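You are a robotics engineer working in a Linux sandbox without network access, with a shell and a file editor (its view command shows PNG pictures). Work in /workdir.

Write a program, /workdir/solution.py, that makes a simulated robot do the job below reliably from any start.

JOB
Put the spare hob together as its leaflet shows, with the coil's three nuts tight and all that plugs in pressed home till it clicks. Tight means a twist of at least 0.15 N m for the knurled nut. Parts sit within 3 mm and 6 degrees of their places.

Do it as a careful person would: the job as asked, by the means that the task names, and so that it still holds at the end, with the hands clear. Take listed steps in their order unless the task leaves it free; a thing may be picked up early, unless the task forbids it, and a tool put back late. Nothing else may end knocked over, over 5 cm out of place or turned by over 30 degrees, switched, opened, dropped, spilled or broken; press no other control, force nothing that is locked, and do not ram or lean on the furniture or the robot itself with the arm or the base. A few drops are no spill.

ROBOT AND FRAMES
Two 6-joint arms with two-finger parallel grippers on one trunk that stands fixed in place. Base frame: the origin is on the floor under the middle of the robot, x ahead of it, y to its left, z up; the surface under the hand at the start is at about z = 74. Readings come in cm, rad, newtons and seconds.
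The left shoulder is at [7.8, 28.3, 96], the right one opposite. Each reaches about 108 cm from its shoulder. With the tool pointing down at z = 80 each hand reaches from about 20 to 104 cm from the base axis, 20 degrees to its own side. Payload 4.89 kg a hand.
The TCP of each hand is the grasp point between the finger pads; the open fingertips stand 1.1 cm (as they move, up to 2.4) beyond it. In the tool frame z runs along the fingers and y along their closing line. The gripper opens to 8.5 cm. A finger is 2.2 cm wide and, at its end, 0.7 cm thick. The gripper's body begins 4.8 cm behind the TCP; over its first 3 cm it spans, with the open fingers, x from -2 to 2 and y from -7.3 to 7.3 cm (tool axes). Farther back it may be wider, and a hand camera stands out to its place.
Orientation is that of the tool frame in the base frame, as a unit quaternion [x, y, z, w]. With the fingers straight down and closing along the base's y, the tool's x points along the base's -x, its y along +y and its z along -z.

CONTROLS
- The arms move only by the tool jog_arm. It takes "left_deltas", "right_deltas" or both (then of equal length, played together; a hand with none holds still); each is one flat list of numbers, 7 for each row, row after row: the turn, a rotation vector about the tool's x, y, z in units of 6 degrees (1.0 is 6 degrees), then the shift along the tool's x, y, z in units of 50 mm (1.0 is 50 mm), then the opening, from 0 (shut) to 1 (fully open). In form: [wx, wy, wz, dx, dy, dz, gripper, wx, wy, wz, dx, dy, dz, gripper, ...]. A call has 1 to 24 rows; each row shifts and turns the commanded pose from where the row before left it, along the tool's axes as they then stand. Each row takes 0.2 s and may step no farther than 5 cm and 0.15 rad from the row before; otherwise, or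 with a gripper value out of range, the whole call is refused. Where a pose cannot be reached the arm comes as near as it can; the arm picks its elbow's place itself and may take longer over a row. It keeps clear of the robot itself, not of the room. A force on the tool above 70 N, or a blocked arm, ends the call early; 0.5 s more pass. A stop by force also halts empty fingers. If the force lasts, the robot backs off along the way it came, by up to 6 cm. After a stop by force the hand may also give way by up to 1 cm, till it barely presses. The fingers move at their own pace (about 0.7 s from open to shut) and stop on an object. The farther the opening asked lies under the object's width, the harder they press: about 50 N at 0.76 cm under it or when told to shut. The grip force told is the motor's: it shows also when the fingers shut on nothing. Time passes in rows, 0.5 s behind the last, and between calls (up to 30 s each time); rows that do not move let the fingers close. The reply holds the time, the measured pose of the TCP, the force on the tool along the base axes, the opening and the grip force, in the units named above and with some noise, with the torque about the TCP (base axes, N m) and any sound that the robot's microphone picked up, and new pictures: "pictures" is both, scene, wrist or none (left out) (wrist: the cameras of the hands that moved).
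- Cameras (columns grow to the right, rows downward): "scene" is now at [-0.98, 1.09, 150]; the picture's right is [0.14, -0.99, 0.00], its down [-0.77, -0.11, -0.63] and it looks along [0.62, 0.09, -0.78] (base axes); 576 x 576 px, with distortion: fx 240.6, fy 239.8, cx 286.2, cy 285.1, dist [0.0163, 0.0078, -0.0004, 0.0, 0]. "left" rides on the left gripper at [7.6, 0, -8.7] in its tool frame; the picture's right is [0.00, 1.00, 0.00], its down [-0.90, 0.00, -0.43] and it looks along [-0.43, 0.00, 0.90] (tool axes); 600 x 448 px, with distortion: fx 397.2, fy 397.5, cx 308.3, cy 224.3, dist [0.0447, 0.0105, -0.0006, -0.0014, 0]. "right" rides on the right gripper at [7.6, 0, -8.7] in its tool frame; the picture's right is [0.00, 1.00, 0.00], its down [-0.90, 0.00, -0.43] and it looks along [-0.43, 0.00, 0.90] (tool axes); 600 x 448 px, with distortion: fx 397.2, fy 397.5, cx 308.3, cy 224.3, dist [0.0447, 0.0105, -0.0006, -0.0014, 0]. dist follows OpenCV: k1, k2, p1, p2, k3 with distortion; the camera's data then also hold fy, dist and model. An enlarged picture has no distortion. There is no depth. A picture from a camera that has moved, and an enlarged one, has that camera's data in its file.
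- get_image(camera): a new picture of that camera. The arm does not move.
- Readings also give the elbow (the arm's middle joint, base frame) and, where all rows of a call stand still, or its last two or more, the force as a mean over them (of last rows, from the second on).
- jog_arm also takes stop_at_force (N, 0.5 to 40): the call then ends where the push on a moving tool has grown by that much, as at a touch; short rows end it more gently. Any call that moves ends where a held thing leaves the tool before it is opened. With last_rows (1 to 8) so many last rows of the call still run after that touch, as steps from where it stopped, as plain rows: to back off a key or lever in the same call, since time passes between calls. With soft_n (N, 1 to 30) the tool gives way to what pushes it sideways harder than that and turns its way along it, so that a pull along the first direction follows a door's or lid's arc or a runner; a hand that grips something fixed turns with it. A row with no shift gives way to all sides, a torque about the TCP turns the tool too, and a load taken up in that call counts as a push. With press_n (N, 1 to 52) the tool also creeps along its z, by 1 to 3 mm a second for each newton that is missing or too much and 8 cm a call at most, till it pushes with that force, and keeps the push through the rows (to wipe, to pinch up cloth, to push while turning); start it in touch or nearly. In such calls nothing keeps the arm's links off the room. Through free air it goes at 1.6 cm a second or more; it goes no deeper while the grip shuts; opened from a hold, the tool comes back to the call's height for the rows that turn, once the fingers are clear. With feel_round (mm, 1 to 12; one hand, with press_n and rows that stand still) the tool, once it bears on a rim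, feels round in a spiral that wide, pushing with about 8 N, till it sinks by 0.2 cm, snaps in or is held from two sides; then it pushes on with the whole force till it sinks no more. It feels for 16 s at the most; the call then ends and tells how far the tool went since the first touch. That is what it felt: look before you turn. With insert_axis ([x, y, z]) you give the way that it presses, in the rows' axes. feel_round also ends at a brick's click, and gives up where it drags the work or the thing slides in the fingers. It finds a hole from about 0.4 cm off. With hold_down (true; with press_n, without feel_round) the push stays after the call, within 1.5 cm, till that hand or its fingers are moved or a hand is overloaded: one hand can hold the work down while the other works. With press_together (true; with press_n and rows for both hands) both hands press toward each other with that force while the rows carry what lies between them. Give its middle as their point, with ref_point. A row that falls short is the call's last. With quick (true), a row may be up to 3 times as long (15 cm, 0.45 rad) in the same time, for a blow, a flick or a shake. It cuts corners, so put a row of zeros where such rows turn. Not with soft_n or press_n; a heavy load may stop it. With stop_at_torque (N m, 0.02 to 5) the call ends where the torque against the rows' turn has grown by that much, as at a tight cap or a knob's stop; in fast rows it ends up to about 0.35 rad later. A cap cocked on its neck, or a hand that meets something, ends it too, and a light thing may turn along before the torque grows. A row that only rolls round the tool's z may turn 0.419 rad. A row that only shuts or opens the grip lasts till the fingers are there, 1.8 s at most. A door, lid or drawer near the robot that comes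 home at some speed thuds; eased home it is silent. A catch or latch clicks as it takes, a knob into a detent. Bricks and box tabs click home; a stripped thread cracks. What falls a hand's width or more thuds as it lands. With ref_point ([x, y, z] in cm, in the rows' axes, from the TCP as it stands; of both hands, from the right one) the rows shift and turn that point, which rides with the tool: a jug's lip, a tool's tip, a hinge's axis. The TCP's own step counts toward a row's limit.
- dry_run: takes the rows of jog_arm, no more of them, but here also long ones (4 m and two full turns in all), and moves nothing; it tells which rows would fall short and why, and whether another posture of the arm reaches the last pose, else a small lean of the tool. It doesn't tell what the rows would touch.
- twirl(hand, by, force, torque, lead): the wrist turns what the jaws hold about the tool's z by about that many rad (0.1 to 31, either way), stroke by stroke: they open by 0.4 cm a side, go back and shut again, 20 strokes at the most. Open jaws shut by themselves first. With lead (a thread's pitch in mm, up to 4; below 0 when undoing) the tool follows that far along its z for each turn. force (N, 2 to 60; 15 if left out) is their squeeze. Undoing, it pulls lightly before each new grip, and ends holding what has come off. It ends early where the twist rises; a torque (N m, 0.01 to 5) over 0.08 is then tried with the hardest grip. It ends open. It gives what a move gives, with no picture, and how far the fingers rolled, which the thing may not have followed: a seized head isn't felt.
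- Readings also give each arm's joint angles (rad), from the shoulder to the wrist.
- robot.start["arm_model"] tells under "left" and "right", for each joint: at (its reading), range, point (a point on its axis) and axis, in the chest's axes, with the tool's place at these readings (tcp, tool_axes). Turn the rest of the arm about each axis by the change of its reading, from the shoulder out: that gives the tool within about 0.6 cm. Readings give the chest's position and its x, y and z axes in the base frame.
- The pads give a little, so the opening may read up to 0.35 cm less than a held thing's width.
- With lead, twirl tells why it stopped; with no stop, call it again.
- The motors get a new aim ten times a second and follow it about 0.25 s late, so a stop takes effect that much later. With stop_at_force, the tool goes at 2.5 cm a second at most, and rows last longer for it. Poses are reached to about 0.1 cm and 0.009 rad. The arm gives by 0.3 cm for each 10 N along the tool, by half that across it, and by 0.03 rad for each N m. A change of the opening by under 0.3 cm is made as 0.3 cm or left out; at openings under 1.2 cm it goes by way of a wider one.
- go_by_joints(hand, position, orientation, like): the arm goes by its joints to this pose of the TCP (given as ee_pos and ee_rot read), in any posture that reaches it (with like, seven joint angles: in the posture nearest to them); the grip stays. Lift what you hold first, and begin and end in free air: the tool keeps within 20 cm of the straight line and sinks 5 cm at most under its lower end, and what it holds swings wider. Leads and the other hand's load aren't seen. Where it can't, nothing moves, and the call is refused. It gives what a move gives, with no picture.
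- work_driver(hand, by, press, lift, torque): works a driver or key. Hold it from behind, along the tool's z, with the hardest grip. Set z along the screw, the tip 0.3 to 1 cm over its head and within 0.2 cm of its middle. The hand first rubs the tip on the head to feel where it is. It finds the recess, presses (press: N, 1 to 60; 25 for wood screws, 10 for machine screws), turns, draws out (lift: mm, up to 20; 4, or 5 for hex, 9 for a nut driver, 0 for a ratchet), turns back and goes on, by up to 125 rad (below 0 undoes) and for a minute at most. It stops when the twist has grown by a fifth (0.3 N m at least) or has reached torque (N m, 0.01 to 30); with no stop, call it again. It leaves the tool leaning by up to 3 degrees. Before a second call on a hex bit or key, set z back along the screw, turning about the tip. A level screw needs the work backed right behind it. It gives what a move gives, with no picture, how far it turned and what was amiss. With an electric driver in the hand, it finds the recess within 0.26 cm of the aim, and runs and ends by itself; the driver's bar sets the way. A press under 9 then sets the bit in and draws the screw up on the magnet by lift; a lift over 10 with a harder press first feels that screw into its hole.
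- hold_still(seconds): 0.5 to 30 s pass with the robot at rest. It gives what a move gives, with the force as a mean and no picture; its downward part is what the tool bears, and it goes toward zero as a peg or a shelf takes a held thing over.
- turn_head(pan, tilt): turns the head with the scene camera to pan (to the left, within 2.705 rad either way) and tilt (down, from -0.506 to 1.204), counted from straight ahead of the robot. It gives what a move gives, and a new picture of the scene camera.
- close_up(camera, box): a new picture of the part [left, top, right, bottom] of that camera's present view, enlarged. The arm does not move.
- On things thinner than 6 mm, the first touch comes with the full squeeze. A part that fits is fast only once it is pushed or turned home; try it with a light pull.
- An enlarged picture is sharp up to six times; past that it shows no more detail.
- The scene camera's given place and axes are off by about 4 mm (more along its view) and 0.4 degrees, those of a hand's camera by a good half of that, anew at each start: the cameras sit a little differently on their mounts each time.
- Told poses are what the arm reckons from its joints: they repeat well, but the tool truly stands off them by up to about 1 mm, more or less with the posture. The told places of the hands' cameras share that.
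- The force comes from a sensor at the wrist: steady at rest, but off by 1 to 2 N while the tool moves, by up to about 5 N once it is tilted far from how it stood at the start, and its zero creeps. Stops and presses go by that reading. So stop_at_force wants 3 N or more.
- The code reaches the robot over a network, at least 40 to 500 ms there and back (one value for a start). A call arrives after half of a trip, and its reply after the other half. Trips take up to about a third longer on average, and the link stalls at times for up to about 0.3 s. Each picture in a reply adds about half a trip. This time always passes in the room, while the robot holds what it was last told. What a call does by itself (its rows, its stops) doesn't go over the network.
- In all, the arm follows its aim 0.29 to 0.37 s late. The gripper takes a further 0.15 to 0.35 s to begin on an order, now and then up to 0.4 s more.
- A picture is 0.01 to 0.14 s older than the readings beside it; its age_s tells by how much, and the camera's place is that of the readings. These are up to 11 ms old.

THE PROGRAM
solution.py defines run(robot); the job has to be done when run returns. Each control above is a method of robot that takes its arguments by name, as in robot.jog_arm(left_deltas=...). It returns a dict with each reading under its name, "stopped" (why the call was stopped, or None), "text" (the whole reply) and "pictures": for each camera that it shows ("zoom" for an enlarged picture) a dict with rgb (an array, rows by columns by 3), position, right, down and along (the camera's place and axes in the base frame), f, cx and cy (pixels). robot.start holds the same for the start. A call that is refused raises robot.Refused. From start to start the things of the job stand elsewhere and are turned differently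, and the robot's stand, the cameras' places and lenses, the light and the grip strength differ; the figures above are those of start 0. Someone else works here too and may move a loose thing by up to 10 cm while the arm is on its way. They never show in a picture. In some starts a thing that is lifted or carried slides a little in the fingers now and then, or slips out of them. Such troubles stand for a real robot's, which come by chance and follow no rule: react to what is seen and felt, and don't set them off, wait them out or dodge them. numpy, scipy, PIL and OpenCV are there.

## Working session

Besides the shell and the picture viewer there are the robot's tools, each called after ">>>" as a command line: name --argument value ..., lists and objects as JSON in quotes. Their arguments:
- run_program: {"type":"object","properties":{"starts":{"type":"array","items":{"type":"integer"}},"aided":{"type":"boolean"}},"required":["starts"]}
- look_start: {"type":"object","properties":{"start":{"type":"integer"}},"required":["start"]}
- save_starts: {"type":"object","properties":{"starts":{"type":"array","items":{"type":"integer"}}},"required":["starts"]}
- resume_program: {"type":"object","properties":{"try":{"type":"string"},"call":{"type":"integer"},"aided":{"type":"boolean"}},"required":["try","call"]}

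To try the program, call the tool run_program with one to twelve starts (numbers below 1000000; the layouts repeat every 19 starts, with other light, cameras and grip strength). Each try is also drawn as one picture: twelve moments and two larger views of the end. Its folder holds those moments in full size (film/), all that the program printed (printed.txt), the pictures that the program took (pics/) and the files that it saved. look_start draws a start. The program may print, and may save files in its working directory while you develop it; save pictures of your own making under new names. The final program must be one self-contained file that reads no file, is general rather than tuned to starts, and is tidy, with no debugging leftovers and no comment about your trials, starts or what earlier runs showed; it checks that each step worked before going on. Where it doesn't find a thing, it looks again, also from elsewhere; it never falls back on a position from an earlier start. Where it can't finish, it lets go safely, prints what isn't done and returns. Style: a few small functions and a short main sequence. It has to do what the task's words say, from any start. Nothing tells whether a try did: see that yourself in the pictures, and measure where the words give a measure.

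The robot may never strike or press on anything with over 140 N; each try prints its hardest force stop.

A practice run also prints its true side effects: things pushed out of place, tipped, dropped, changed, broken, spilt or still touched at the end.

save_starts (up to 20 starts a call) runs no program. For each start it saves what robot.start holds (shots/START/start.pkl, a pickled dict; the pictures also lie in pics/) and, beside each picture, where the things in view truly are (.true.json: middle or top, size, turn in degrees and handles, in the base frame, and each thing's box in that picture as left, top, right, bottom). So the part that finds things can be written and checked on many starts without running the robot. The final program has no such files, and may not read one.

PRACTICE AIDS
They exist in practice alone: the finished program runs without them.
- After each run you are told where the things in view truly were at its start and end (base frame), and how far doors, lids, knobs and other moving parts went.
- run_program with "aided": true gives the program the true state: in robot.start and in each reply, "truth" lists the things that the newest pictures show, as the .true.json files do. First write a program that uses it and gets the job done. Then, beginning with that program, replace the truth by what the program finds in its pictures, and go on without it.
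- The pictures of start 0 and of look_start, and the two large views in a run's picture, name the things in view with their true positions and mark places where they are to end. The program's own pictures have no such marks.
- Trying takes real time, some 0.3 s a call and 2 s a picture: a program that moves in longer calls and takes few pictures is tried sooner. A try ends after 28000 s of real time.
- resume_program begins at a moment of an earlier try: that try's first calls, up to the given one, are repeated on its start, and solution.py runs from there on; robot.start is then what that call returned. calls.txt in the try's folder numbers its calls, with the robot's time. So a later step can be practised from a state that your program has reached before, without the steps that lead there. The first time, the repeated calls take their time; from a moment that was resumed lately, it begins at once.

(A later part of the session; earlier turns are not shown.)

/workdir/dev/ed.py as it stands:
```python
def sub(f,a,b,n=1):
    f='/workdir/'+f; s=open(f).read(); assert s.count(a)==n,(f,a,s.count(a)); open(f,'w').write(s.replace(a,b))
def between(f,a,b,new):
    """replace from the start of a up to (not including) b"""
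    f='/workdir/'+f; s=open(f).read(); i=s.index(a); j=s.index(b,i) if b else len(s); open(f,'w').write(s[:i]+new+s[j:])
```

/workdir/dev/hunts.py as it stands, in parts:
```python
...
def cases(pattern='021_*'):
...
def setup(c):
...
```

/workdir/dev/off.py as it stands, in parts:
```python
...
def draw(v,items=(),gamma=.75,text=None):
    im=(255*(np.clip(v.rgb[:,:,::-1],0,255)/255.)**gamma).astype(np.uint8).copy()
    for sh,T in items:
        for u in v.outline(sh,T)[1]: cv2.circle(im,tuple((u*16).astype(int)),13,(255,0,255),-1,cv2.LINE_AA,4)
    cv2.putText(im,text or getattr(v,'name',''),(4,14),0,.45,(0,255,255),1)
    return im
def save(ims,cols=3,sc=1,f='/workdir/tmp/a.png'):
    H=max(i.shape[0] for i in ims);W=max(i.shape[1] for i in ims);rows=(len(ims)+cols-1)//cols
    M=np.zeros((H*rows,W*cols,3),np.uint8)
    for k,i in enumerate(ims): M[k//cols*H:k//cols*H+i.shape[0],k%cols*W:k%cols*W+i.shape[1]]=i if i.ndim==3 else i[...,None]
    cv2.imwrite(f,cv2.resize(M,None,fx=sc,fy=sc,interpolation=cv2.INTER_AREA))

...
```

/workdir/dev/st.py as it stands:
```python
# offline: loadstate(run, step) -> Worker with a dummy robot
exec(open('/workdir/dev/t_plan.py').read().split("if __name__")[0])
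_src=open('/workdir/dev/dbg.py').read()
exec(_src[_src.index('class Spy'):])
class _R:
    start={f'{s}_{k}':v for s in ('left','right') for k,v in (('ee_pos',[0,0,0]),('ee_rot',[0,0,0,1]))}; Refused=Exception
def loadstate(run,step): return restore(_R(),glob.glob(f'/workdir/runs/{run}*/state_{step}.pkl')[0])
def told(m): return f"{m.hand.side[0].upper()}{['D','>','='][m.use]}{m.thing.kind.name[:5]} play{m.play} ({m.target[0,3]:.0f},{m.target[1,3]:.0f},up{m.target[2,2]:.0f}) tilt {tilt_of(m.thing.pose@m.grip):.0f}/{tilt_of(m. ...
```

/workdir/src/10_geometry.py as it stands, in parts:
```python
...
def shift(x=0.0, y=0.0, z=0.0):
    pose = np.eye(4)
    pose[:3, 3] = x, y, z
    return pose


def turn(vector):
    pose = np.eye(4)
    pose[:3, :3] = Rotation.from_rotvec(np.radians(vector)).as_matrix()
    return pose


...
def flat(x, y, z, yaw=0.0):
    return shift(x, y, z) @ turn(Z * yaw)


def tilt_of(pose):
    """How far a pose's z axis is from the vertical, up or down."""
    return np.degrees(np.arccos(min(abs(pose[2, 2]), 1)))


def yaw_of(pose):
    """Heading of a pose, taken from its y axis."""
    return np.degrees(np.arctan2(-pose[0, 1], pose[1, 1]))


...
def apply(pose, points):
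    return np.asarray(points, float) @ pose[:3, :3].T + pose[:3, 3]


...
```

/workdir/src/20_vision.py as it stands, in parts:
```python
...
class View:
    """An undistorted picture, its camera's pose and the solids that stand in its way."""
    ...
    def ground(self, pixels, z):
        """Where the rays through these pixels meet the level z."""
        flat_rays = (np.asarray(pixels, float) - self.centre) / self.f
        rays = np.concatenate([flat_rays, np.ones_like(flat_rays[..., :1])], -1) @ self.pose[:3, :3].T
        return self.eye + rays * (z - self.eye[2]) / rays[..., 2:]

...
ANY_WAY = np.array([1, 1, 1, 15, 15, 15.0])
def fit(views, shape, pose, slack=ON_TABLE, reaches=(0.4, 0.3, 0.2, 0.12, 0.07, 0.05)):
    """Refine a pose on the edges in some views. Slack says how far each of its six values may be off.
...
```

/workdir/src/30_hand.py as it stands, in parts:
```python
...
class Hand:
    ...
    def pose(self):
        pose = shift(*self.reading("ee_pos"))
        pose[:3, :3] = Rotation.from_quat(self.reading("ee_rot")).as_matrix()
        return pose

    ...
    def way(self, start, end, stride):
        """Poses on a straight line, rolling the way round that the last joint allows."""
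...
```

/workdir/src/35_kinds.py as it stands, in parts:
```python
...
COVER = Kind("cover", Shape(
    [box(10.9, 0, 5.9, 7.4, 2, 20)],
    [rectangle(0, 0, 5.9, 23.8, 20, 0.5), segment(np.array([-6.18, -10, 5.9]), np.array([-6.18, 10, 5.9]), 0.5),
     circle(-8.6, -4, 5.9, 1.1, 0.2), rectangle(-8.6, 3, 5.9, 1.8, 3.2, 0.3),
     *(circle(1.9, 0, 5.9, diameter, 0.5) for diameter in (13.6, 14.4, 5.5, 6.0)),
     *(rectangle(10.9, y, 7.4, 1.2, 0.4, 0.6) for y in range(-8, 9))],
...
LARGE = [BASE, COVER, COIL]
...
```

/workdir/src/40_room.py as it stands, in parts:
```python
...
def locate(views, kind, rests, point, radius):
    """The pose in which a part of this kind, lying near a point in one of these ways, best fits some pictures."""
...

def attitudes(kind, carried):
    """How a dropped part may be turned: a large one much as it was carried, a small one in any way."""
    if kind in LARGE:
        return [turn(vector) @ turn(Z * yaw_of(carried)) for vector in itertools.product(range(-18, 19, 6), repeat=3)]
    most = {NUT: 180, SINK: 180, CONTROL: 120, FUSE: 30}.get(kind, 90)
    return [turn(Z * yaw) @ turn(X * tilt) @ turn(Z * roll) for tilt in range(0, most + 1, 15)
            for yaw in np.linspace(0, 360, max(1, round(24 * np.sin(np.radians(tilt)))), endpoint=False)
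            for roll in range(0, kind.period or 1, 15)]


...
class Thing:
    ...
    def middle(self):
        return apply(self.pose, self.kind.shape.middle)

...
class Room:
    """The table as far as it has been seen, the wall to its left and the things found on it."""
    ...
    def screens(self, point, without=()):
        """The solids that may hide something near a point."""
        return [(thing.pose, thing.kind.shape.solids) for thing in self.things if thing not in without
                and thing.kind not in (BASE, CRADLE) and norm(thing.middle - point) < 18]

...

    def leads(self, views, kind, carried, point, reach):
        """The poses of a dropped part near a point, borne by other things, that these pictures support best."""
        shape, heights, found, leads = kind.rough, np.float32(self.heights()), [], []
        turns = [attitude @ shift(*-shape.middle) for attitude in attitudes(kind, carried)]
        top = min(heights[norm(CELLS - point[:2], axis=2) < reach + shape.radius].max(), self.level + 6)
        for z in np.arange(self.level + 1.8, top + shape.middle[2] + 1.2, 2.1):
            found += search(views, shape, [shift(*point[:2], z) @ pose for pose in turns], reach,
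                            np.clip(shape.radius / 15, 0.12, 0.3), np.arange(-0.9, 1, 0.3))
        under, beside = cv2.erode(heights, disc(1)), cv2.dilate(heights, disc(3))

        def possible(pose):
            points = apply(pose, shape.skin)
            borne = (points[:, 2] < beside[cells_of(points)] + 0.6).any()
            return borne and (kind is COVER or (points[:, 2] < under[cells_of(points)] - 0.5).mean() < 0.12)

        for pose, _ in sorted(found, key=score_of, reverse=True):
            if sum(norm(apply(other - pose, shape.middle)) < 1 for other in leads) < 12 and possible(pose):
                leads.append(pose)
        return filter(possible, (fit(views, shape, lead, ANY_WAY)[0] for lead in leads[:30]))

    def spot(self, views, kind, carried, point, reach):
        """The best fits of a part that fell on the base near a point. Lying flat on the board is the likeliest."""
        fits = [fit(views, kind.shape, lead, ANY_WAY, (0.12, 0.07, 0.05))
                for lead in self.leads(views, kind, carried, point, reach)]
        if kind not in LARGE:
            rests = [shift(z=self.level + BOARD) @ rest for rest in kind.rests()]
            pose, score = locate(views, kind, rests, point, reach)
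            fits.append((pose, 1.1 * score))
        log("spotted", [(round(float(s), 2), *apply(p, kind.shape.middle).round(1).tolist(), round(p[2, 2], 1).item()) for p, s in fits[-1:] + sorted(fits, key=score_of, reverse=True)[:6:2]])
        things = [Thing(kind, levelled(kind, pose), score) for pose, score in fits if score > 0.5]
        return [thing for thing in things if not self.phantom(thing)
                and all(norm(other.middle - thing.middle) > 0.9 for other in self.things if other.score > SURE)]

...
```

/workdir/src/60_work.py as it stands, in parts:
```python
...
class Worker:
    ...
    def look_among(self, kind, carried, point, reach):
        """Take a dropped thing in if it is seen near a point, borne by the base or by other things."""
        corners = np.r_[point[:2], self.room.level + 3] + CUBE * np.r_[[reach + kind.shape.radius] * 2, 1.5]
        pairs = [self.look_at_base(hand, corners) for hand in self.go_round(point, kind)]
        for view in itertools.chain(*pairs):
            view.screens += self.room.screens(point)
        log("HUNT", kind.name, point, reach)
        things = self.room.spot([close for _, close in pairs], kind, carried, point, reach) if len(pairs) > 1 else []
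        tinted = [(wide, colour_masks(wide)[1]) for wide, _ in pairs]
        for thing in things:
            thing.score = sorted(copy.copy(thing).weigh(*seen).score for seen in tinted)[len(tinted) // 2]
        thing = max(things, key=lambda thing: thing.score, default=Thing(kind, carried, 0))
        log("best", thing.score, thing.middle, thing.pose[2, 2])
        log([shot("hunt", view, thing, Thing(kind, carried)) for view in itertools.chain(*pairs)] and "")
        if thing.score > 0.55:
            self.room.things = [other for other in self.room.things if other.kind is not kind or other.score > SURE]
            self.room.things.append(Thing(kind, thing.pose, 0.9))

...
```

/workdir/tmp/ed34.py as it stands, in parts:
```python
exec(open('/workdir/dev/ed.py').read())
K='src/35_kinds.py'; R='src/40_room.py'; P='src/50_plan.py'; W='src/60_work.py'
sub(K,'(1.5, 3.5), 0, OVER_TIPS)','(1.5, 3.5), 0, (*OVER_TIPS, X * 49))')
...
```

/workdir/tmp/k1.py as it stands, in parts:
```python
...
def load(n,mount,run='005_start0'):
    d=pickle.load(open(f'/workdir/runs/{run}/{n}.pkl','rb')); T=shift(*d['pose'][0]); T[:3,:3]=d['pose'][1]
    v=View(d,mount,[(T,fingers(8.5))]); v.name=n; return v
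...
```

```bash
cd /workdir && cat runs/038_start65/pics/818_zoom.json; echo; ls runs/038_start65/pics | tail -60 | tr '\n' ' '; sed -n 1,25p dev/t_plan.py; cat dev/hunts.py | head -40; grep -n "COVER = " -B12 -A8 src/35_kinds.py
```

```text
{"position": [58.87, 26.53, 109.79], "right": [0.0001, 1.0, -0.0004], "down": [0.9391, 0.0, 0.3438], "along": [0.3438, -0.0004, -0.9391], "f": 402.3, "cx": 304.2, "cy": 223.4, "age_s": 0.11}
836_zoom.json 836_zoom.png 838_zoom.json 838_zoom.png 840_zoom.json 840_zoom.png 843_zoom.json 843_zoom.png 845_zoom.json 845_zoom.png 847_zoom.json 847_zoom.png 849_zoom.json 849_zoom.png 852_zoom.json 852_zoom.png 854_zoom.json 854_zoom.png 858_zoom.json 858_zoom.png 860_zoom.json 860_zoom.png 862_zoom.json 862_zoom.png 864_zoom.json 864_zoom.png 866_zoom.json 866_zoom.png 868_zoom.json 868_zoom.png 871_zoom.json 871_zoom.png 873_zoom.json 873_zoom.png 875_zoom.json 875_zoom.png 877_zoom.json 877_zoom.png 880_zoom.json 880_zoom.png 882_zoom.json 882_zoom.png 884_zoom.json 884_zoom.png 886_zoom.json 886_zoom.png 889_zoom.json 889_zoom.png 891_zoom.json 891_zoom.png 892_zoom.json 892_zoom.png 894_zoom.json 894_zoom.png 895_zoom.json 895_zoom.png 898_zoom.json 898_zoom.png 899_zoom.json 899_zoom.png exec(open('/workdir/dev/off.py').read())
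KN={k.name:k for k in SMALL+LARGE}
def loadroom(s):
    th,bare,known,wall,front=pickle.load(open(f'/workdir/tmp/room{s}.pkl','rb'))
    room=Room(); room.bare,room.known,room.wall,room.front=bare,known,wall,front
    room.things=[Thing(CRADLE,p@shift(z=.88),sc) if n=='cradle' else Thing(KN[n],p,sc) for n,p,sc in th]
    return room
class H:
    def __init__(s,side,sign): s.side,s.sign=side,sign
def why(room,hands,thing,poses):
    P=Planner(room,hands,thing); res=collections.Counter(); best=None
    for pose in poses:
      for grip,width,use in P.grips(pose,pose,0):
        tool=pose@grip; h=hands[0]; arm=posture(h.sign,shift(z=5)@tool)
        if not arm: res['reach']+=1; continue
        if abs(arm[1])>168: res['roll']+=1; continue
        b=(posture(h.sign,tool)[0][:,None]+7.5*BALL).reshape(-1,3); d=b[:,2]-P.heights[cells_of(b)]
        if d.min()<0: res['ball']+=1; continue
        loc=hand_points(width,*LEEWAYS[-1]); pts=apply(tool,loc); d=pts[:,2]-P.heights[cells_of(pts)]
        if d.min()>0: res['ok']+=1; continue
        res['hand']+=1
        if best is None or (d<0).sum()<best[0]: k=d.argmin(); best=((d<0).sum(),d.min().round(2),loc[k].round(1).tolist(),pts[k].round(1).tolist())
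    return dict(res),best
if __name__=='__main__':
  for s in map(int,sys.argv[1:]):
# offline hunt cases from logs
exec(open('/workdir/dev/st.py').read())
def cases(pattern='021_*'):
    out=[]
    for run in sorted(glob.glob('/workdir/runs/'+pattern)):
        L=open(run+'/log.txt').read().split('\n'); step=0; first=False
        for i,l in enumerate(L):
            if l.startswith('== state'): step=int(l.split()[2])
            if l.startswith('TROUBLE'): first=True; why=l
            if l.startswith('HUNT') and i+5<len(L) and L[i+1].startswith('TRUTH'):
                shots=[m.group(1) for x in L[i+3:i+6] for m in [re.match(r'  \[(s\d+)\]',x)] if m]
                out.append(dict(run=os.path.basename(run),step=step,shots=[f'{run}/{s}_hunt.pkl' for s in shots],truth=eval(L[i+1][6:]),first=first,why=why)); first=False
    return out
def setup(c):
    w=loadstate(c['run'],c['step']); views=[loadshot(f) for f in c['shots']]
    for v in views: v.screens=v.screens[:1]
    name,carried=views[0].things[1]; kind=KN[name]; room=w.room
    cand=[t for t in room.things if t.seat is None and t.kind in (kind,CRADLE if kind is FUSE else kind)]
    L=open(f"/workdir/runs/{c['run']}/log.txt").read(); m=re.search(r'MOVE \w+ [a-z ]+ \d [\d.]+ \[ *([-\d.]+) +([-\d.]+)',L[L.index(f"== state {c['step']} "):])
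    gone=min(cand,key=lambda t:norm(t.middle[:2]-[float(m[1]),float(m[2])]))
    if kind is not FUSE: room.things.remove(gone)
    tr=[t for t in c['truth'] if all(norm(np.array(t[1:3])-o.middle[:2])>.7 for o in room.things if o.kind is kind)]
    tr=min(tr,key=lambda t:norm(np.array(t[1:3])-carried[:2,3]),default=None)
    return room,views,kind,carried,tr
94-              (0, 0, 0), ["pale"], (1.2, 5))
95-COIL = Kind("coil", Shape(
96-    [rod(0, 0, 1.15, 1.65, 0.55)],
97-    [circle(0, 0, 1.15, 2.2, 0.15), circle(0, 0, 1.11, 5.95, 0.3), circle(0, 0, 1.11, 12.17, 0.4),
98-     *(lug(x - 0.8, y) for x, y in POSTS)],
99-    plain=[rod(0, 0, 0, 1.1, 12.15), *(rod(x - 0.8, y, 0, 0.42, 2.0) for x, y in POSTS)]),
100-    (-1.3, 0.8, 0.9), period=360, tips=())
101-NUT = Kind("nut", Shape(
102-    [rod(0, 0, 0.45, 1.33, 2.14), rod(0, 0, 0, 0.5, 1.35)], [circle(0, 0, z, 0.64, 0.06) for z in (0, 1.4)],
103-    plain=[rod(0, 0, 0, 1.39, 1.3)]),
104-    (-0.9, 0.45, 1.3), ["warm"], (1.5, 3.5), 0, (*OVER_TIPS, X * 49))
105-RED_CAP = Kind("red cap", Shape([rod(0, 0, 0, 1.12, 1.68)]), (-0.8, 1.2, 0.25), ["warm"], (1.2, 3), 0, OVER_TIPS)
106:COVER = Kind("cover", Shape(
107-    [box(10.9, 0, 5.9, 7.4, 2, 20)],
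108-    [rectangle(0, 0, 5.9, 23.8, 20, 0.5), segment(np.array([-6.18, -10, 5.9]), np.array([-6.18, 10, 5.9]), 0.5),
109-     circle(-8.6, -4, 5.9, 1.1, 0.2), rectangle(-8.6, 3, 5.9, 1.8, 3.2, 0.3),
110-     *(circle(1.9, 0, 5.9, diameter, 0.5) for diameter in (13.6, 14.4, 5.5, 6.0)),
111-     *(rectangle(10.9, y, 7.4, 1.2, 0.4, 0.6) for y in range(-8, 9))],
112-    plain=[box(0, 0, 0, 5.9, 23.8, 20)], pitch=0.5), (-1.3, 0.2, 0.1), period=360, tips=())
113-KNOB = Kind("knob", Shape([rod(0, 0, 0, 1.8, 3.14)]), (-1.3, 0.1, 0), ["dark"], (2.5, 5.5), 0, OVER_TIPS)
114-
```

```bash
cd /workdir && sed -n 1,60p dev/off.py; cat > dev/t_cov65.py <<'EOF'
exec(open('/workdir/dev/st.py').read())
import json,time
def pv(run,n):
    d=json.load(open(f'/workdir/runs/{run}/pics/{n}_zoom.json')); d['rgb']=cv2.imread(f'/workdir/runs/{run}/pics/{n}_zoom.png')[:,:,::-1]
    p=shift(*d['position']); p[:3,:3]=Rotation.from_matrix(np.transpose([d[k] for k in('right','down','along')])).as_matrix()
    return View(d,p)
if __name__=='__main__':
    vs=[pv('038_start65',n) for n in (818,821,826)]
    for n in (805,811,813,816,818,821,826): v=pv('038_start65',n); print(n,v.eye,v.pose[:3,2],v.ground(v.centre,75))
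    sh=COVER.shape; print(sh.middle,sh.radius)
    for v in vs:
        t=time.time(); p,s=locate([v],COVER,[shift(z=74)],v.ground(v.size*[.5,.4],77.7),20); print('flat',s,apply(p,sh.middle),yaw_of(p),time.time()-t)
    best=[]
    for tilt in (8,12,16):
      for roll in (-4,0,4):
        p=shift(75.7,27.9,80.1)@turn(Z*79)@turn(Y*tilt)@turn(X*roll)@shift(*-sh.middle)
        q,s=fit(vs,sh,p,ANY_WAY,(1.5,1,.6,.4,.3,.2,.12,.07,.05)); print(tilt,roll,round(s,2),apply(q,sh.middle),yaw_of(q),q[2,:3],[round(fit([v],sh,q,ANY_WAY)[1],2) for v in vs])
EOF
python3 dev/t_cov65.py
```

```text
import sys,glob,pickle,os,time,json
def log(*a): pass
def shot(*a): pass
for f in sorted(glob.glob('/workdir/src/*.py')): exec(compile(open(f).read(),f,'exec'))
np.set_printoptions(precision=3,suppress=True,linewidth=170)
def mkview(d,mount=np.eye(4)):
    T=d['told']; v=View(dict(f=d['f'],cx=d['centre'][0],cy=d['centre'][1],rgb=d['rgb']),T@mount,[(d['tool'],fingers(d['gap']))])
    v.tool,v.gap,v.side,v.name=d['tool'],d['gap'],d['side'],d['name']; return v
def sweep(s): return [mkview(d) for d in pickle.load(open(sorted(glob.glob(f'/workdir/runs/*_start{s}/sweep.pkl'))[-1],'rb'))]
def draw(v,items=(),gamma=.75,text=None):
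    im=(255*(np.clip(v.rgb[:,:,::-1],0,255)/255.)**gamma).astype(np.uint8).copy()
    for sh,T in items:
        for u in v.outline(sh,T)[1]: cv2.circle(im,tuple((u*16).astype(int)),13,(255,0,255),-1,cv2.LINE_AA,4)
    cv2.putText(im,text or getattr(v,'name',''),(4,14),0,.45,(0,255,255),1)
    return im
def save(ims,cols=3,sc=1,f='/workdir/tmp/a.png'):
    H=max(i.shape[0] for i in ims);W=max(i.shape[1] for i in ims);rows=(len(ims)+cols-1)//cols
    M=np.zeros((H*rows,W*cols,3),np.uint8)
    for k,i in enumerate(ims): M[k//cols*H:k//cols*H+i.shape[0],k%cols*W:k%cols*W+i.shape[1]]=i if i.ndim==3 else i[...,None]
    cv2.imwrite(f,cv2.resize(M,None,fx=sc,fy=sc,interpolation=cv2.INTER_AREA))

class FakeHand:
    """replays one recorded lookout"""
    def __init__(s,d):
        s.d=d; s.pose=d['tool']; s.gap=d['gap']; s.side=d['side']; s.big=None; s.zooms=0
    def look(s,points=None):
        d=s.d; v=mkview(d,d['mount'])
        if points is None: return v
        s.zooms+=1
        if s.big is None:
            K=3; s.f=d['f']*K; s.c=(d['centre']+.5)*K-.5
            H,W=d['rgb'].shape[:2]; s.big=cv2.resize(d['rgb'],None,fx=K,fy=K,interpolation=cv2.INTER_CUBIC)
            for f,c,png in d['tiles']:
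                im=cv2.imdecode(png,1); k=s.f/f
                M=np.array([[k,0,s.c[0]-k*c[0]],[0,k,s.c[1]-k*c[1]]])
                cv2.warpAffine(im,M,(W*K,H*K),s.big,cv2.INTER_CUBIC,cv2.BORDER_TRANSPARENT)
        px=v.project(points); size=v.size
        low=np.clip(px.min(0)-15,0,size-100); high=np.clip(px.max(0)+15,low+100,size)
        l,h=(low*3).astype(int),(high*3).astype(int)
        e=dict(d); e['rgb']=s.big[l[1]:h[1],l[0]:h[0]]; k=min(600/(h-l)[0],600/(h-l)[1])
        e['rgb']=cv2.resize(e['rgb'],None,fx=k,fy=k,interpolation=cv2.INTER_CUBIC if k>1 else cv2.INTER_AREA)
        e['f']=s.f*k; e['centre']=(s.c-l+.5)*k-.5
        return mkview(e,d['mount'])
def recs(s): return pickle.load(open(f'/workdir/runs/009_start{s}/sweep.pkl','rb'))
def truth(s):
    d=json.load(open(f'/workdir/shots/{s}/pics/000_scene.true.json'))
    return d if isinstance(d,list) else d['things']
def loadshot(f):
    d=pickle.load(open(f,'rb')); T=d['pose']
    v=View(dict(right=T[:3,0],down=T[:3,1],along=T[:3,2],position=T[:3,3],f=d['f'],cx=d['centre'][0],cy=d['centre'][1],rgb=cv2.imdecode(d['png'],1)),T,d['screens'])
    v.things=d['things']; v.name=os.path.basename(f)[:-4]; return v
def kind_of(solids): return next((k for k in SMALL+LARGE if len(k.shape.solids)==len(solids) and np.allclose(k.shape.solids[0][2],solids[0][2]) and np.allclose(k.shape.solids[0][1],solids[0][1])),None)
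def loadpic(f):
    j=json.load(open(f[:-4]+'.json')); T=shift(*j['position']); T[:3,:3]=Rotation.from_matrix(np.transpose([j[k] for k in ('right','down','along')])).as_matrix()
    v=View(dict(j,rgb=cv2.imread(f)[:,:,::-1]),T); v.name=os.path.basename(f)[:-4]; return v
805 [73.82 53.33 86.47] [ 0.719  0.404 -0.566] [88.393 61.531 75.   ]
811 [ 58.96  26.46 109.75] [ 0.341  0.003 -0.94 ] [71.552 26.568 75.   ]
813 [ 73.74  14.15 109.87] [-0.06   0.335 -0.94 ] [71.53  26.585 75.   ]
816 [ 73.86  38.99 109.8 ] [-0.062 -0.336 -0.94 ] [71.58  26.548 75.   ]
818 [ 58.87  26.53 109.79] [ 0.344 -0.    -0.939] [71.606 26.515 75.   ]
821 [ 73.86  14.17 109.85] [-0.061  0.336 -0.94 ] [71.608 26.617 75.   ]
826 [ 73.58  38.93 109.8 ] [-0.053 -0.336 -0.94 ] [71.603 26.491 75.   ]
[0.   0.   6.65] 15.551848764696755
flat 0.3192105293997647 [78.355 27.711 80.65 ] 85.47283321955523 0.2725703716278076
flat 0.3072690792271005 [76.253 29.823 80.65 ] 96.7353960242286 0.2683131694793701
flat 0.3365453515871785 [75.583 28.278 80.65 ] 77.4346754201141 0.2695434093475342
8 -4 0.26 [75.754 28.2   80.846] 79.60432557026387 [-0.205 -0.029  0.978] [0.23, 0.22, 0.33]
8 0 0.26 [75.763 28.08  80.784] 78.84143793085366 [-0.171  0.08   0.982] [0.22, 0.21, 0.35]
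8 4 0.28 [75.676 27.892 80.617] 78.26259338682826 [-0.146  0.158  0.977] [0.23, 0.24, 0.36]
12 -4 0.29 [75.763 28.424 80.72 ] 78.92833016193711 [-0.303 -0.048  0.952] [0.26, 0.28, 0.32]
12 0 0.28 [75.714 28.393 80.933] 78.23128269527147 [-0.316  0.036  0.948] [0.27, 0.27, 0.31]
12 4 0.27 [75.645 28.206 80.829] 76.73908003398941 [-0.286  0.124  0.95 ] [0.25, 0.26, 0.33]
16 -4 0.27 [75.829 28.272 80.873] 79.73161949742578 [-0.347 -0.005  0.938] [0.26, 0.26, 0.3]
16 0 0.26 [75.607 28.289 80.911] 78.19413871957487 [-0.349  0.018  0.937] [0.26, 0.28, 0.31]
16 4 0.29 [75.716 28.145 81.363] 77.0393671088356 [-0.362  0.132  0.923] [0.32, 0.28, 0.31]
```

```bash
cd /workdir && cat > dev/t_cov65b.py <<'EOF'
exec(open('/workdir/dev/t_cov65.py').read().split("if __name__")[0])
vs=[pv('038_start65',n) for n in (818,821,826)]; sh=COVER.shape
for tilt in (8,12,16):
  for roll in (-4,0,4):
    p=shift(75.7,27.9,80.1)@turn(Z*79)@turn(Y*tilt)@turn(X*roll)@shift(0,0,-3.7)
    q,s=fit(vs,sh,p,ANY_WAY,(1.5,1,.6,.4,.3,.2,.12,.07,.05)); print(tilt,roll,round(s,2),apply(q,sh.middle),yaw_of(q),q[2,:3],[round(fit([v],sh,q,ANY_WAY)[1],2) for v in vs])
save([draw(v,[(sh,q)]) for v in vs],3,.9)
EOF
python3 dev/t_cov65b.py
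```

```text
8 -4 0.61 [75.836 28.374 83.859] 78.39319603010973 [-0.221 -0.     0.975] [0.68, 0.76, 0.87]
8 0 0.61 [75.836 28.37  83.856] 78.40336652405341 [-0.221 -0.001  0.975] [0.68, 0.76, 0.87]
8 4 0.61 [75.836 28.369 83.856] 78.40478969432613 [-0.221 -0.001  0.975] [0.68, 0.76, 0.87]
12 -4 0.61 [75.836 28.372 83.858] 78.40094822602697 [-0.221 -0.001  0.975] [0.68, 0.76, 0.87]
12 0 0.61 [75.837 28.368 83.854] 78.40242404005002 [-0.22  -0.001  0.975] [0.68, 0.76, 0.87]
12 4 0.61 [75.837 28.369 83.855] 78.40077415576111 [-0.221 -0.001  0.975] [0.68, 0.76, 0.87]
16 -4 0.59 [75.849 28.393 83.821] 78.45434902473632 [-0.237 -0.008  0.972] [0.62, 0.6, 0.87]
16 0 0.59 [75.849 28.383 83.804] 78.36737456546746 [-0.231 -0.003  0.973] [0.63, 0.73, 0.87]
16 4 0.59 [75.849 28.382 83.794] 78.35791496039288 [-0.229 -0.002  0.973] [0.62, 0.73, 0.87]
```

```bash
cd /workdir && grep -l "^HUNT \(cover\|coil\)" runs/*/log.txt | while read f; do echo "$f"; grep -n -A8 "^HUNT \(cover\|coil\)" $f | grep -v "^--" | cut -c1-190 | grep -v "^[0-9]*-$" | head -14; done; ls runs | tr '\n' ' '; sed -n '/^class Shape/,/^class Group/p' src/10_geometry.py; sed -n '/^class Kind/,/^BOARD\|^[A-Z]* = /p' src/35_kinds.py
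```

```text
runs/021_start32/log.txt
380:HUNT coil [58.6  21.54 81.64]
381-TRUTH {('copper coil', 53.2, 23.6, 74.9, -89.0, 0)}
382-spotted [(0.55, 53.0, 23.4, 75.1, 1.0), (0.54, 53.1, 23.5, 74.9, 1.0), (0.53, 53.0, 23.4, 75.2, 1.0), (0.41, 53.3, 24.5, 74.2, 1.0)]
383-  [s109]
384-  [s110]
385-  [s111]
386-MOVE left coil 2 0.60 [53.   23.43 75.12] [79.42 13.25]
387-sight coil 0.63 [0.07 0.21] 0.93
388-  [s112]
394:HUNT coil [53.05 23.71 76.59]
395-TRUTH {('copper coil', 53.2, 23.7, 74.9, -89.0, 0)}
396-spotted [(0.59, 53.0, 23.7, 75.0, 1.0), (0.53, 53.1, 23.7, 74.8, 1.0), (0.52, 52.9, 23.5, 75.2, 1.0), (0.4, 52.7, 23.7, 76.7, 1.0)]
397-  [s114]
398-  [s115]
runs/021_start34/log.txt
454:HUNT coil [86.06 17.47 81.57]
455-TRUTH {('copper coil', 85.9, 17.5, 79.1, -90.0, 16)}
456-spotted [(0.83, 85.7, 17.5, 79.4, 1.0), (0.83, 85.7, 17.5, 79.4, 1.0), (0.65, 85.7, 17.5, 79.4, 1.0), (0.51, 86.0, 17.4, 77.9, 1.0)]
457-  [s131]
458-  [s132]
459-  [s133]
460-MOVE left coil 2 0.60 [85.67 17.48 79.39] [83.65 18.33]
461-sight coil 0.62 [ 0.08 -0.  ] 0.03
462-  [s134]
632:HUNT cover [80.01 16.6  89.61]
633-TRUTH {('glass-topped cover', 80.3, 15.4, 80.9, -90.0, 15)}
634-spotted [(0.84, 80.2, 14.7, 83.8, 1.0), (0.55, 80.2, 14.6, 84.0, 1.0), (0.37, 80.3, 14.8, 82.4, 0.9), (0.35, 79.8, 14.7, 84.1, 0.9)]
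635-  [s175]
636-  [s176]
runs/021_start35/log.txt
1653:HUNT coil [70.94 10.15 81.65]
1654-TRUTH {('copper coil', 71.4, 9.9, 78.6, -91.0, 7)}
1655-spotted [(0.66, 71.2, 10.0, 78.9, 1.0), (0.62, 71.2, 10.0, 78.8, 1.0), (0.57, 71.2, 10.0, 79.0, 1.0), (0.45, 71.2, 10.3, 78.2, 0.9)]
1656-  [s206]
1657-  [s207]
1658-  [s208]
1659-MOVE left coil 2 0.60 [71.2  10.01 78.88] [69.74 12.95]
1660-   #1388 jog_arm stops so far: 19, the hardest at 84 N
1661-sight coil 0.67 [ 0.02 -0.05] 0.02
1910:HUNT cover [66.71 15.   89.67]
1911-TRUTH {('glass-topped cover', 67.9, 15.6, 80.8, -92.0, 15)}
1912-spotted [(0.63, 68.1, 16.3, 83.6, 1.0), (0.46, 68.1, 16.5, 83.4, 0.9), (0.39, 67.7, 16.3, 83.6, 1.0), (0.34, 68.8, 15.5, 79.6, 0.9)]
1913-  [s239]
1914-  [s240]
runs/021_start36/log.txt
362:HUNT coil [74.8  27.54 81.57]
363-TRUTH {('copper coil', 74.9, 27.5, 80.4, -90.0, 0)}
364-spotted [(0.73, 74.8, 27.6, 80.6, 1.0), (0.73, 74.8, 27.6, 80.6, 1.0), (0.72, 74.8, 27.6, 80.6, 1.0), (0.43, 74.8, 27.7, 79.9, 1.0)]
365-  [s096]
366-  [s097]
367-  [s098]
368-MOVE left coil 2 0.60 [74.81 27.6  80.55] [74.45 28.46]
369-sight coil 0.75 [ 0.02 -0.04] 0.13
370-  [s099]
runs/021_start56/log.txt
472:HUNT coil [82.4  11.97 78.94]
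473-TRUTH {('copper coil', 82.4, 11.9, 78.8, -89.0, 5)}
474-spotted [(0.74, 82.3, 12.0, 78.8, 1.0), (0.74, 82.3, 12.0, 78.8, 1.0), (0.7, 82.3, 12.0, 78.8, 1.0), (0.52, 82.3, 12.0, 77.7, 1.0)]
475-  [s136]
476-  [s137]
477-  [s138]
478-MOVE left coil 2 0.60 [82.28 11.97 78.81] [81.52 11.95]
479-sight coil 0.57 [ 0.   -0.01] 0.07
480-  [s139]
501:HUNT coil [82.4  11.98 78.94]
502-TRUTH {('copper coil', 82.4, 12.0, 78.6, -91.0, 4)}
503-spotted [(0.74, 82.3, 12.0, 78.6, 1.0), (0.72, 82.3, 12.0, 78.6, 1.0), (0.69, 82.3, 12.0, 78.6, 1.0), (0.47, 81.6, 12.0, 79.8, 0.9)]
504-  [s145]
505-  [s146]
runs/023_start42/log.txt
348:HUNT coil [80.4  13.28 78.94] 6
349-spotted [(0.28, 79.8, 12.7, 79.9, 1.0), (0.67, 80.3, 13.3, 79.2, 1.0), (0.67, 80.3, 13.3, 79.2, 1.0), (0.66, 80.3, 13.3, 79.2, 1.0)]
350-best 0.67 [80.35 13.32 79.19] 1.00
351-  [s086]
352-  [s087]
353-  [s088]
354-  [s089]
355-  [s090]
356-  [s091]
runs/032_start41/log.txt
410:HUNT coil [71.55 -5.37 79.19] 6
411-spotted [(0.23, 74.0, -11.5, 75.7, 1.0), (0.38, 74.0, -11.4, 75.8, 1.0), (0.29, 73.4, -11.2, 76.7, 1.0), (0.27, 73.4, -11.5, 77.0, 1.0)]
412-best 0 [71.55 -5.37 79.19] 1.00
413-  [s078]
414-  [s079]
415-  [s080]
416-  [s081]
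417-  [s082]
418-  [s083]
002_start0 003_start0 004_start0 005_start0 006_start0 007_start0 007_start1 008_start0 008_start1 008_start10 008_start11 008_start2 008_start3 008_start4 008_start5 008_start6 008_start7 008_start8 008_start9 009_start10 009_start11 009_start12 009_start13 009_start14 009_start15 009_start16 009_start17 009_start18 009_start7 009_start8 009_start9 010_start11 011_start11 012_start11 013_start11 014_start11 015_start11 016_start0 016_start10 016_start12 016_start2 017_start0 018_start20 018_start22 018_start23 018_start24 018_start25 018_start26 018_start27 018_start28 019_start19 019_start37 020_start37 021_start32 021_start33 021_start34 021_start35 021_start36 021_start56 022_start32 022_start34 022_start35 022_start36 022_start56 023_start38 023_start39 023_start40 023_start41 023_start42 023_start43 023_start44 023_start45 024_start39 025_start39 026_start43 026_start44 027_start39 027_start44 028_start43 029_start38 029_start39 029_start40 029_start41 030_start46 030_start47 030_start48 030_start49 030_start50 030_start51 030_start52 030_start53 031_start42 031_start45 031_start48 031_start51 032_start38 032_start39 032_start40 032_start41 032_start43 032_start44 033_start38 033_start39 033_start41 033_start43 034_start38 034_start39 034_start41 035_start54 035_start55 035_start57 035_start58 035_start59 035_start60 035_start61 035_start62 036_start58 037_start63 037_start64 038_start65 038_start66 038_start67 038_start68 038_start69 038_start70 038_start71 038_start72 class Shape:
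    """Boxes and rods, with further edges (marks) and thin bright lines drawn on them.

    The plain solids hide what is behind them, but their own edges are not looked for.
    """

    def __init__(self, solids=(), marks=(), lines=(), plain=(), pitch=0.12):
        self.solids, self.pitch = list(solids) + list(plain), pitch
        self.rods = [solid for solid in solids if solid[0] is not None]
        self.lines = np.vstack([np.zeros((0, 6)), *lines])
        uprights = [segment(middle + half * [i, j, -1], middle + half * [i, j, 1], pitch)
                    for axis, middle, half in solids if axis is None for i in (-1, 1) for j in (-1, 1)]
        self.edges = np.vstack([*marks, *(ends_of(solid, pitch) for solid in solids), *uprights])
        self.hulls = [apply(shift(*middle), half * CUBE) if axis is None else ends_of((axis, middle, half), 1.0)[:, :3]
                      for axis, middle, half in self.solids]
        self.middle = (self.edges[:, :3].min(0) + self.edges[:, :3].max(0)) / 2
        self.radius = norm(self.edges[:, :3] - self.middle, axis=1).max()

    def skin(self):
        return skin(self.solids, 0.6 + self.radius / 40)

    def outline(self, eye):
        """Points, tangents and is-a-line flags of the edges that an eye (in the shape's axes) sees."""
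        edges = [self.lines, self.edges]
        for axis, middle, half in self.rods:
            along, radius = np.eye(3)[axis], half[axis - 1]
            away = (eye - middle) * (1 - along)
            share = radius / max(norm(away), 1e-6)
            for side in (-1, 1) if share < 0.8 else ():
                rim = middle + share * (share * away + side * np.sqrt(1 - share ** 2) * np.cross(along, away))
                edges.append(segment(rim - half * along, rim + half * along, self.pitch))
        edges = np.vstack(edges)
        seen = ~blocked(edges[:, :3], eye, self.solids)
        return edges[seen, :3], edges[seen, 3:], (np.arange(len(edges)) < len(self.lines))[seen]


class Group:
class Kind:
    """A sort of part. Its axes stand in the middle of its underside, with x along its length.

    tint: its brightness, red over green and green over blue, as logarithms against the table's.
    colours: those of the patches that give it away in a picture, and size: how wide such a patch is.
    period: the turn about z after which it looks the same (0 for a round part).
    tips: the turns, from upright, in which it may lie after a fall. It may be laid out in the first few, too (laid).
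    rough: a simpler shape to begin a search with.
    """

    def __init__(self, name, shape, tint, colours=(), size=(0, 0), period=0, tips=(X * 90,), laid=0, rough=None):
        self.name, self.shape, self.tint, self.colours, self.size = name, shape, tint, colours, size
        self.period, self.tips, self.laid, self.rough = period, tips, laid, rough or shape

    def rests(self, count=None):
        """Its poses on the level 0: upright, and tipped in so many ways."""
        return [shift(z=-self.bottom(pose)) @ pose for pose in (UPRIGHT, *map(turn, self.tips[:count]))]

    def bottom(self, pose):
        return apply(pose, np.vstack(self.shape.hulls))[:, 2].min()

    def matches(self, tint, leeway=1.0):
        """Whether a tint may be its own. The nut's brass has to be yellower than copper, too."""
        off = (tint - self.tint) / leeway
        return (abs(off) < [0.9, 0.42, 0.65]).all() and (self is not NUT or off[2] - off[1] > -0.42)


POSTS = [(8.3, 0), (-3.8, 7.5), (-3.8, -7.5)]
```

```bash
cd /workdir && ls runs/030_start46/state_1[5-9].pkl && cat > dev/t_big.py <<'EOF'
# offline: fallen cover / coil cases
exec(open('/workdir/dev/t_cov65.py').read().split("if __name__")[0])
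exec(open('/workdir/dev/hunts.py').read().split("# offline hunt cases from logs\n")[1].split("\n",1)[1].split("if __name__")[0])
def bigcases():
    w=loadstate('030_start46',17); room=w.room; room.things=[t for t in room.things if t.kind is not COVER]
    vs=[pv('038_start65',n) for n in (819,822,827)]
    for v in vs: v.screens+=room.screens(np.array([71.6,26.5,88]))
    yield '65',room,vs,COVER,flat(71.6,26.5,82,45),(75.84,28.37,83.86)
    for c in cases():
        if c['step'] in (12,17) and c['truth'] and len(c['shots'])==3:
            try: room,views,kind,carried,tr=setup(c)
            except Exception as e: print('skip',c['run'],e); continue
            if kind in LARGE: yield c['run']+' '+os.path.basename(c['shots'][0])[:4],room,views,kind,carried,tr[1:]
if __name__=='__main__':
  for name,room,views,kind,carried,tr in bigcases():
    t=time.time(); point=apply(carried,kind.shape.middle)
    th=room.spot(views,kind,*([carried] if 'carried' in Room.spot.__code__.co_varnames else []),point,6*(1+(kind is COVER)*float(sys.argv[1]))); th.sort(key=lambda t:-t.score)
    print(name,kind.name,tr,[(round(t.score,2),*t.middle.round(1).tolist(),round(float(yaw_of(t.pose))),round(float(tilt_of(t.pose)))) for t in th[:2]],len(th),round(time.time()-t),flush=True)
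EOF
python3 dev/t_big.py 0
```

```text
runs/030_start46/state_15.pkl
runs/030_start46/state_16.pkl
runs/030_start46/state_17.pkl
runs/030_start46/state_18.pkl
65 cover (75.84, 28.37, 83.86) [] 0 33
021_start32 s109 coil (53.2, 23.6, 74.9, -89.0, 0) [(0.58, 53.2, 23.5, 75.0, 1, 0), (0.58, 53.2, 23.5, 75.0, 1, 2)] 7 11
021_start32 s114 coil (53.2, 23.7, 74.9, -89.0, 0) [(0.59, 53.0, 23.7, 75.0, 1, 1), (0.56, 53.0, 23.8, 75.0, 1, 1)] 6 11
021_start32 s123 coil (80.4, 13.2, 78.6, -90.0, 4) [(0.54, 80.3, 13.1, 78.6, 1, 6), (0.52, 80.1, 13.0, 78.8, 0, 5)] 3 11
021_start32 s132 coil (80.4, 13.2, 78.6, -90.0, 4) [(0.56, 80.2, 13.2, 78.8, 0, 4), (0.55, 80.2, 13.2, 78.8, 0, 4)] 4 11
021_start34 s131 coil (85.9, 17.5, 79.1, -90.0, 16) [(0.82, 85.7, 17.5, 79.4, 0, 16), (0.82, 85.7, 17.5, 79.4, 0, 16)] 15 11
021_start34 s175 cover (80.3, 15.4, 80.9, -90.0, 15) [(0.84, 80.2, 14.7, 83.8, 1, 15), (0.81, 80.2, 14.7, 83.8, 1, 15)] 4 18
021_start35 s206 coil (71.4, 9.9, 78.6, -91.0, 7) [(0.65, 71.2, 10.0, 78.9, -1, 7), (0.65, 71.2, 10.0, 78.9, -1, 7)] 10 11
021_start35 s239 cover (67.9, 15.6, 80.8, -92.0, 15) [(0.63, 67.9, 16.4, 83.5, -1, 14), (0.61, 68.1, 16.3, 83.5, -1, 15)] 2 18
021_start36 s096 coil (74.9, 27.5, 80.4, -90.0, 0) [(0.73, 74.8, 27.6, 80.6, 0, 1), (0.73, 74.8, 27.6, 80.6, 0, 1)] 10 10
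021_start56 s136 coil (82.4, 11.9, 78.8, -89.0, 5) [(0.74, 82.3, 12.0, 78.8, 1, 6), (0.74, 82.3, 12.0, 78.8, 1, 6)] 13 11
021_start56 s145 coil (82.4, 12.0, 78.6, -91.0, 4) [(0.73, 82.3, 12.0, 78.6, -1, 4), (0.73, 82.3, 12.0, 78.6, -1, 4)] 12 11
021_start56 s149 coil (82.4, 12.0, 78.6, -91.0, 4) [(0.74, 82.3, 12.0, 78.6, -1, 4), (0.74, 82.3, 12.0, 78.6, -1, 4)] 12 11
021_start56 s190 cover (94.3, 39.3, 77.7, -5.0, 0) [(0.82, 76.4, 12.2, 84.1, -1, 10), (0.82, 76.4, 12.2, 84.1, -1, 10)] 3 18
```

```bash
cd /workdir && cp -r src tmp/src_037 && python3 - <<'EOF'
exec(open('dev/ed.py').read())
sub('src/40_room.py','''def attitudes(kind, carried):
    """How a dropped part may be turned: a large one much as it was carried, a small one in any way."""
    if kind in LARGE:
        return [turn(vector) @ turn(Z * yaw_of(carried)) for vector in itertools.product(range(-18, 19, 6), repeat=3)]
''','''def attitudes(kind):
    """How a dropped part may be turned: a large one only leans, a small one may lie in any way."""
    if kind in LARGE:
        leans = itertools.product((-12, 0, 12), (-12, 0, 12), range(0, 360, 6))
        return [turn(X * x + Y * y) @ turn(Z * yaw) for x, y, yaw in leans]
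''')
sub('src/40_room.py','def leads(self, views, kind, carried, point, reach):','def leads(self, views, kind, point, reach):')
sub('src/40_room.py','attitudes(kind, carried)]','attitudes(kind)]')
sub('src/40_room.py','def spot(self, views, kind, carried, point, reach):','def spot(self, views, kind, point, reach):')
sub('src/40_room.py','self.leads(views, kind, carried, point, reach)','self.leads(views, kind, point, reach)')
sub('src/40_room.py','np.clip(shape.radius / 15, 0.12, 0.3), np.arange(-0.9, 1, 0.3))','np.clip(shape.radius / 15, 0.12, 0.3 + 0.2 * (kind is COVER)), np.arange(-0.9, 1, 0.3))')
sub('src/40_room.py','''        return filter(possible, (fit(views, shape, lead, ANY_WAY)[0] for lead in leads[:30]))''','''        leads = [fit(views, shape, lead, ANY_WAY, (1.5, 1.0, 0.6) if kind in LARGE else (0.4,))[0] for lead in leads[:30]]
        return filter(possible, (fit(views, shape, lead, ANY_WAY)[0] for lead in leads))''')
sub('src/60_work.py','self.room.spot([close for _, close in pairs], kind, carried, point, reach)','self.room.spot([close for _, close in pairs], kind, point, reach)')
EOF
python3 dev/t_big.py 1
```

```text
65 cover (75.84, 28.37, 83.86) [(0.61, 75.8, 28.4, 83.9, 78, 13), (0.61, 75.8, 28.4, 83.8, 78, 13)] 11 54
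021_start32 s109 coil (53.2, 23.6, 74.9, -89.0, 0) [(0.6, 53.1, 23.5, 75.0, 1, 1), (0.6, 53.2, 23.5, 75.0, 1, 1)] 15 16
021_start32 s114 coil (53.2, 23.7, 74.9, -89.0, 0) [(0.59, 53.1, 23.7, 74.9, 1, 1), (0.59, 53.1, 23.6, 74.9, 1, 1)] 8 16
021_start32 s123 coil (80.4, 13.2, 78.6, -90.0, 4) [(0.56, 80.2, 13.1, 78.7, 0, 4), (0.56, 80.2, 13.1, 78.7, 0, 4)] 18 16
021_start32 s132 coil (80.4, 13.2, 78.6, -90.0, 4) [(0.56, 80.2, 13.2, 78.8, 0, 4), (0.56, 80.2, 13.2, 78.8, 0, 4)] 15 16
021_start34 s131 coil (85.9, 17.5, 79.1, -90.0, 16) [(0.82, 85.7, 17.5, 79.4, 0, 16), (0.82, 85.7, 17.5, 79.4, 0, 16)] 28 16
021_start34 s175 cover (80.3, 15.4, 80.9, -90.0, 15) [(0.84, 80.2, 14.7, 83.8, 1, 15), (0.84, 80.2, 14.7, 83.8, 1, 15)] 13 34
021_start35 s206 coil (71.4, 9.9, 78.6, -91.0, 7) [(0.65, 71.2, 10.0, 78.9, 0, 7), (0.65, 71.2, 10.0, 78.9, 0, 7)] 28 16
021_start35 s239 cover (67.9, 15.6, 80.8, -92.0, 15) [(0.67, 68.1, 16.4, 83.6, -2, 15), (0.67, 68.1, 16.4, 83.6, -1, 15)] 15 33
021_start36 s096 coil (74.9, 27.5, 80.4, -90.0, 0) [(0.73, 74.8, 27.6, 80.6, 0, 1), (0.73, 74.8, 27.6, 80.6, 0, 1)] 29 16
021_start56 s136 coil (82.4, 11.9, 78.8, -89.0, 5) [(0.74, 82.3, 12.0, 78.8, 1, 5), (0.74, 82.3, 12.0, 78.8, 1, 5)] 30 16
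021_start56 s145 coil (82.4, 12.0, 78.6, -91.0, 4) [(0.73, 82.3, 12.0, 78.6, -1, 4), (0.73, 82.3, 12.0, 78.6, -1, 4)] 30 16
021_start56 s149 coil (82.4, 12.0, 78.6, -91.0, 4) [(0.74, 82.3, 12.0, 78.6, -1, 4), (0.74, 82.3, 12.0, 78.6, -1, 4)] 30 15
021_start56 s190 cover (94.3, 39.3, 77.7, -5.0, 0) [(0.82, 76.4, 12.2, 84.1, -1, 10), (0.82, 76.4, 12.2, 84.1, -1, 10)] 20 33
```

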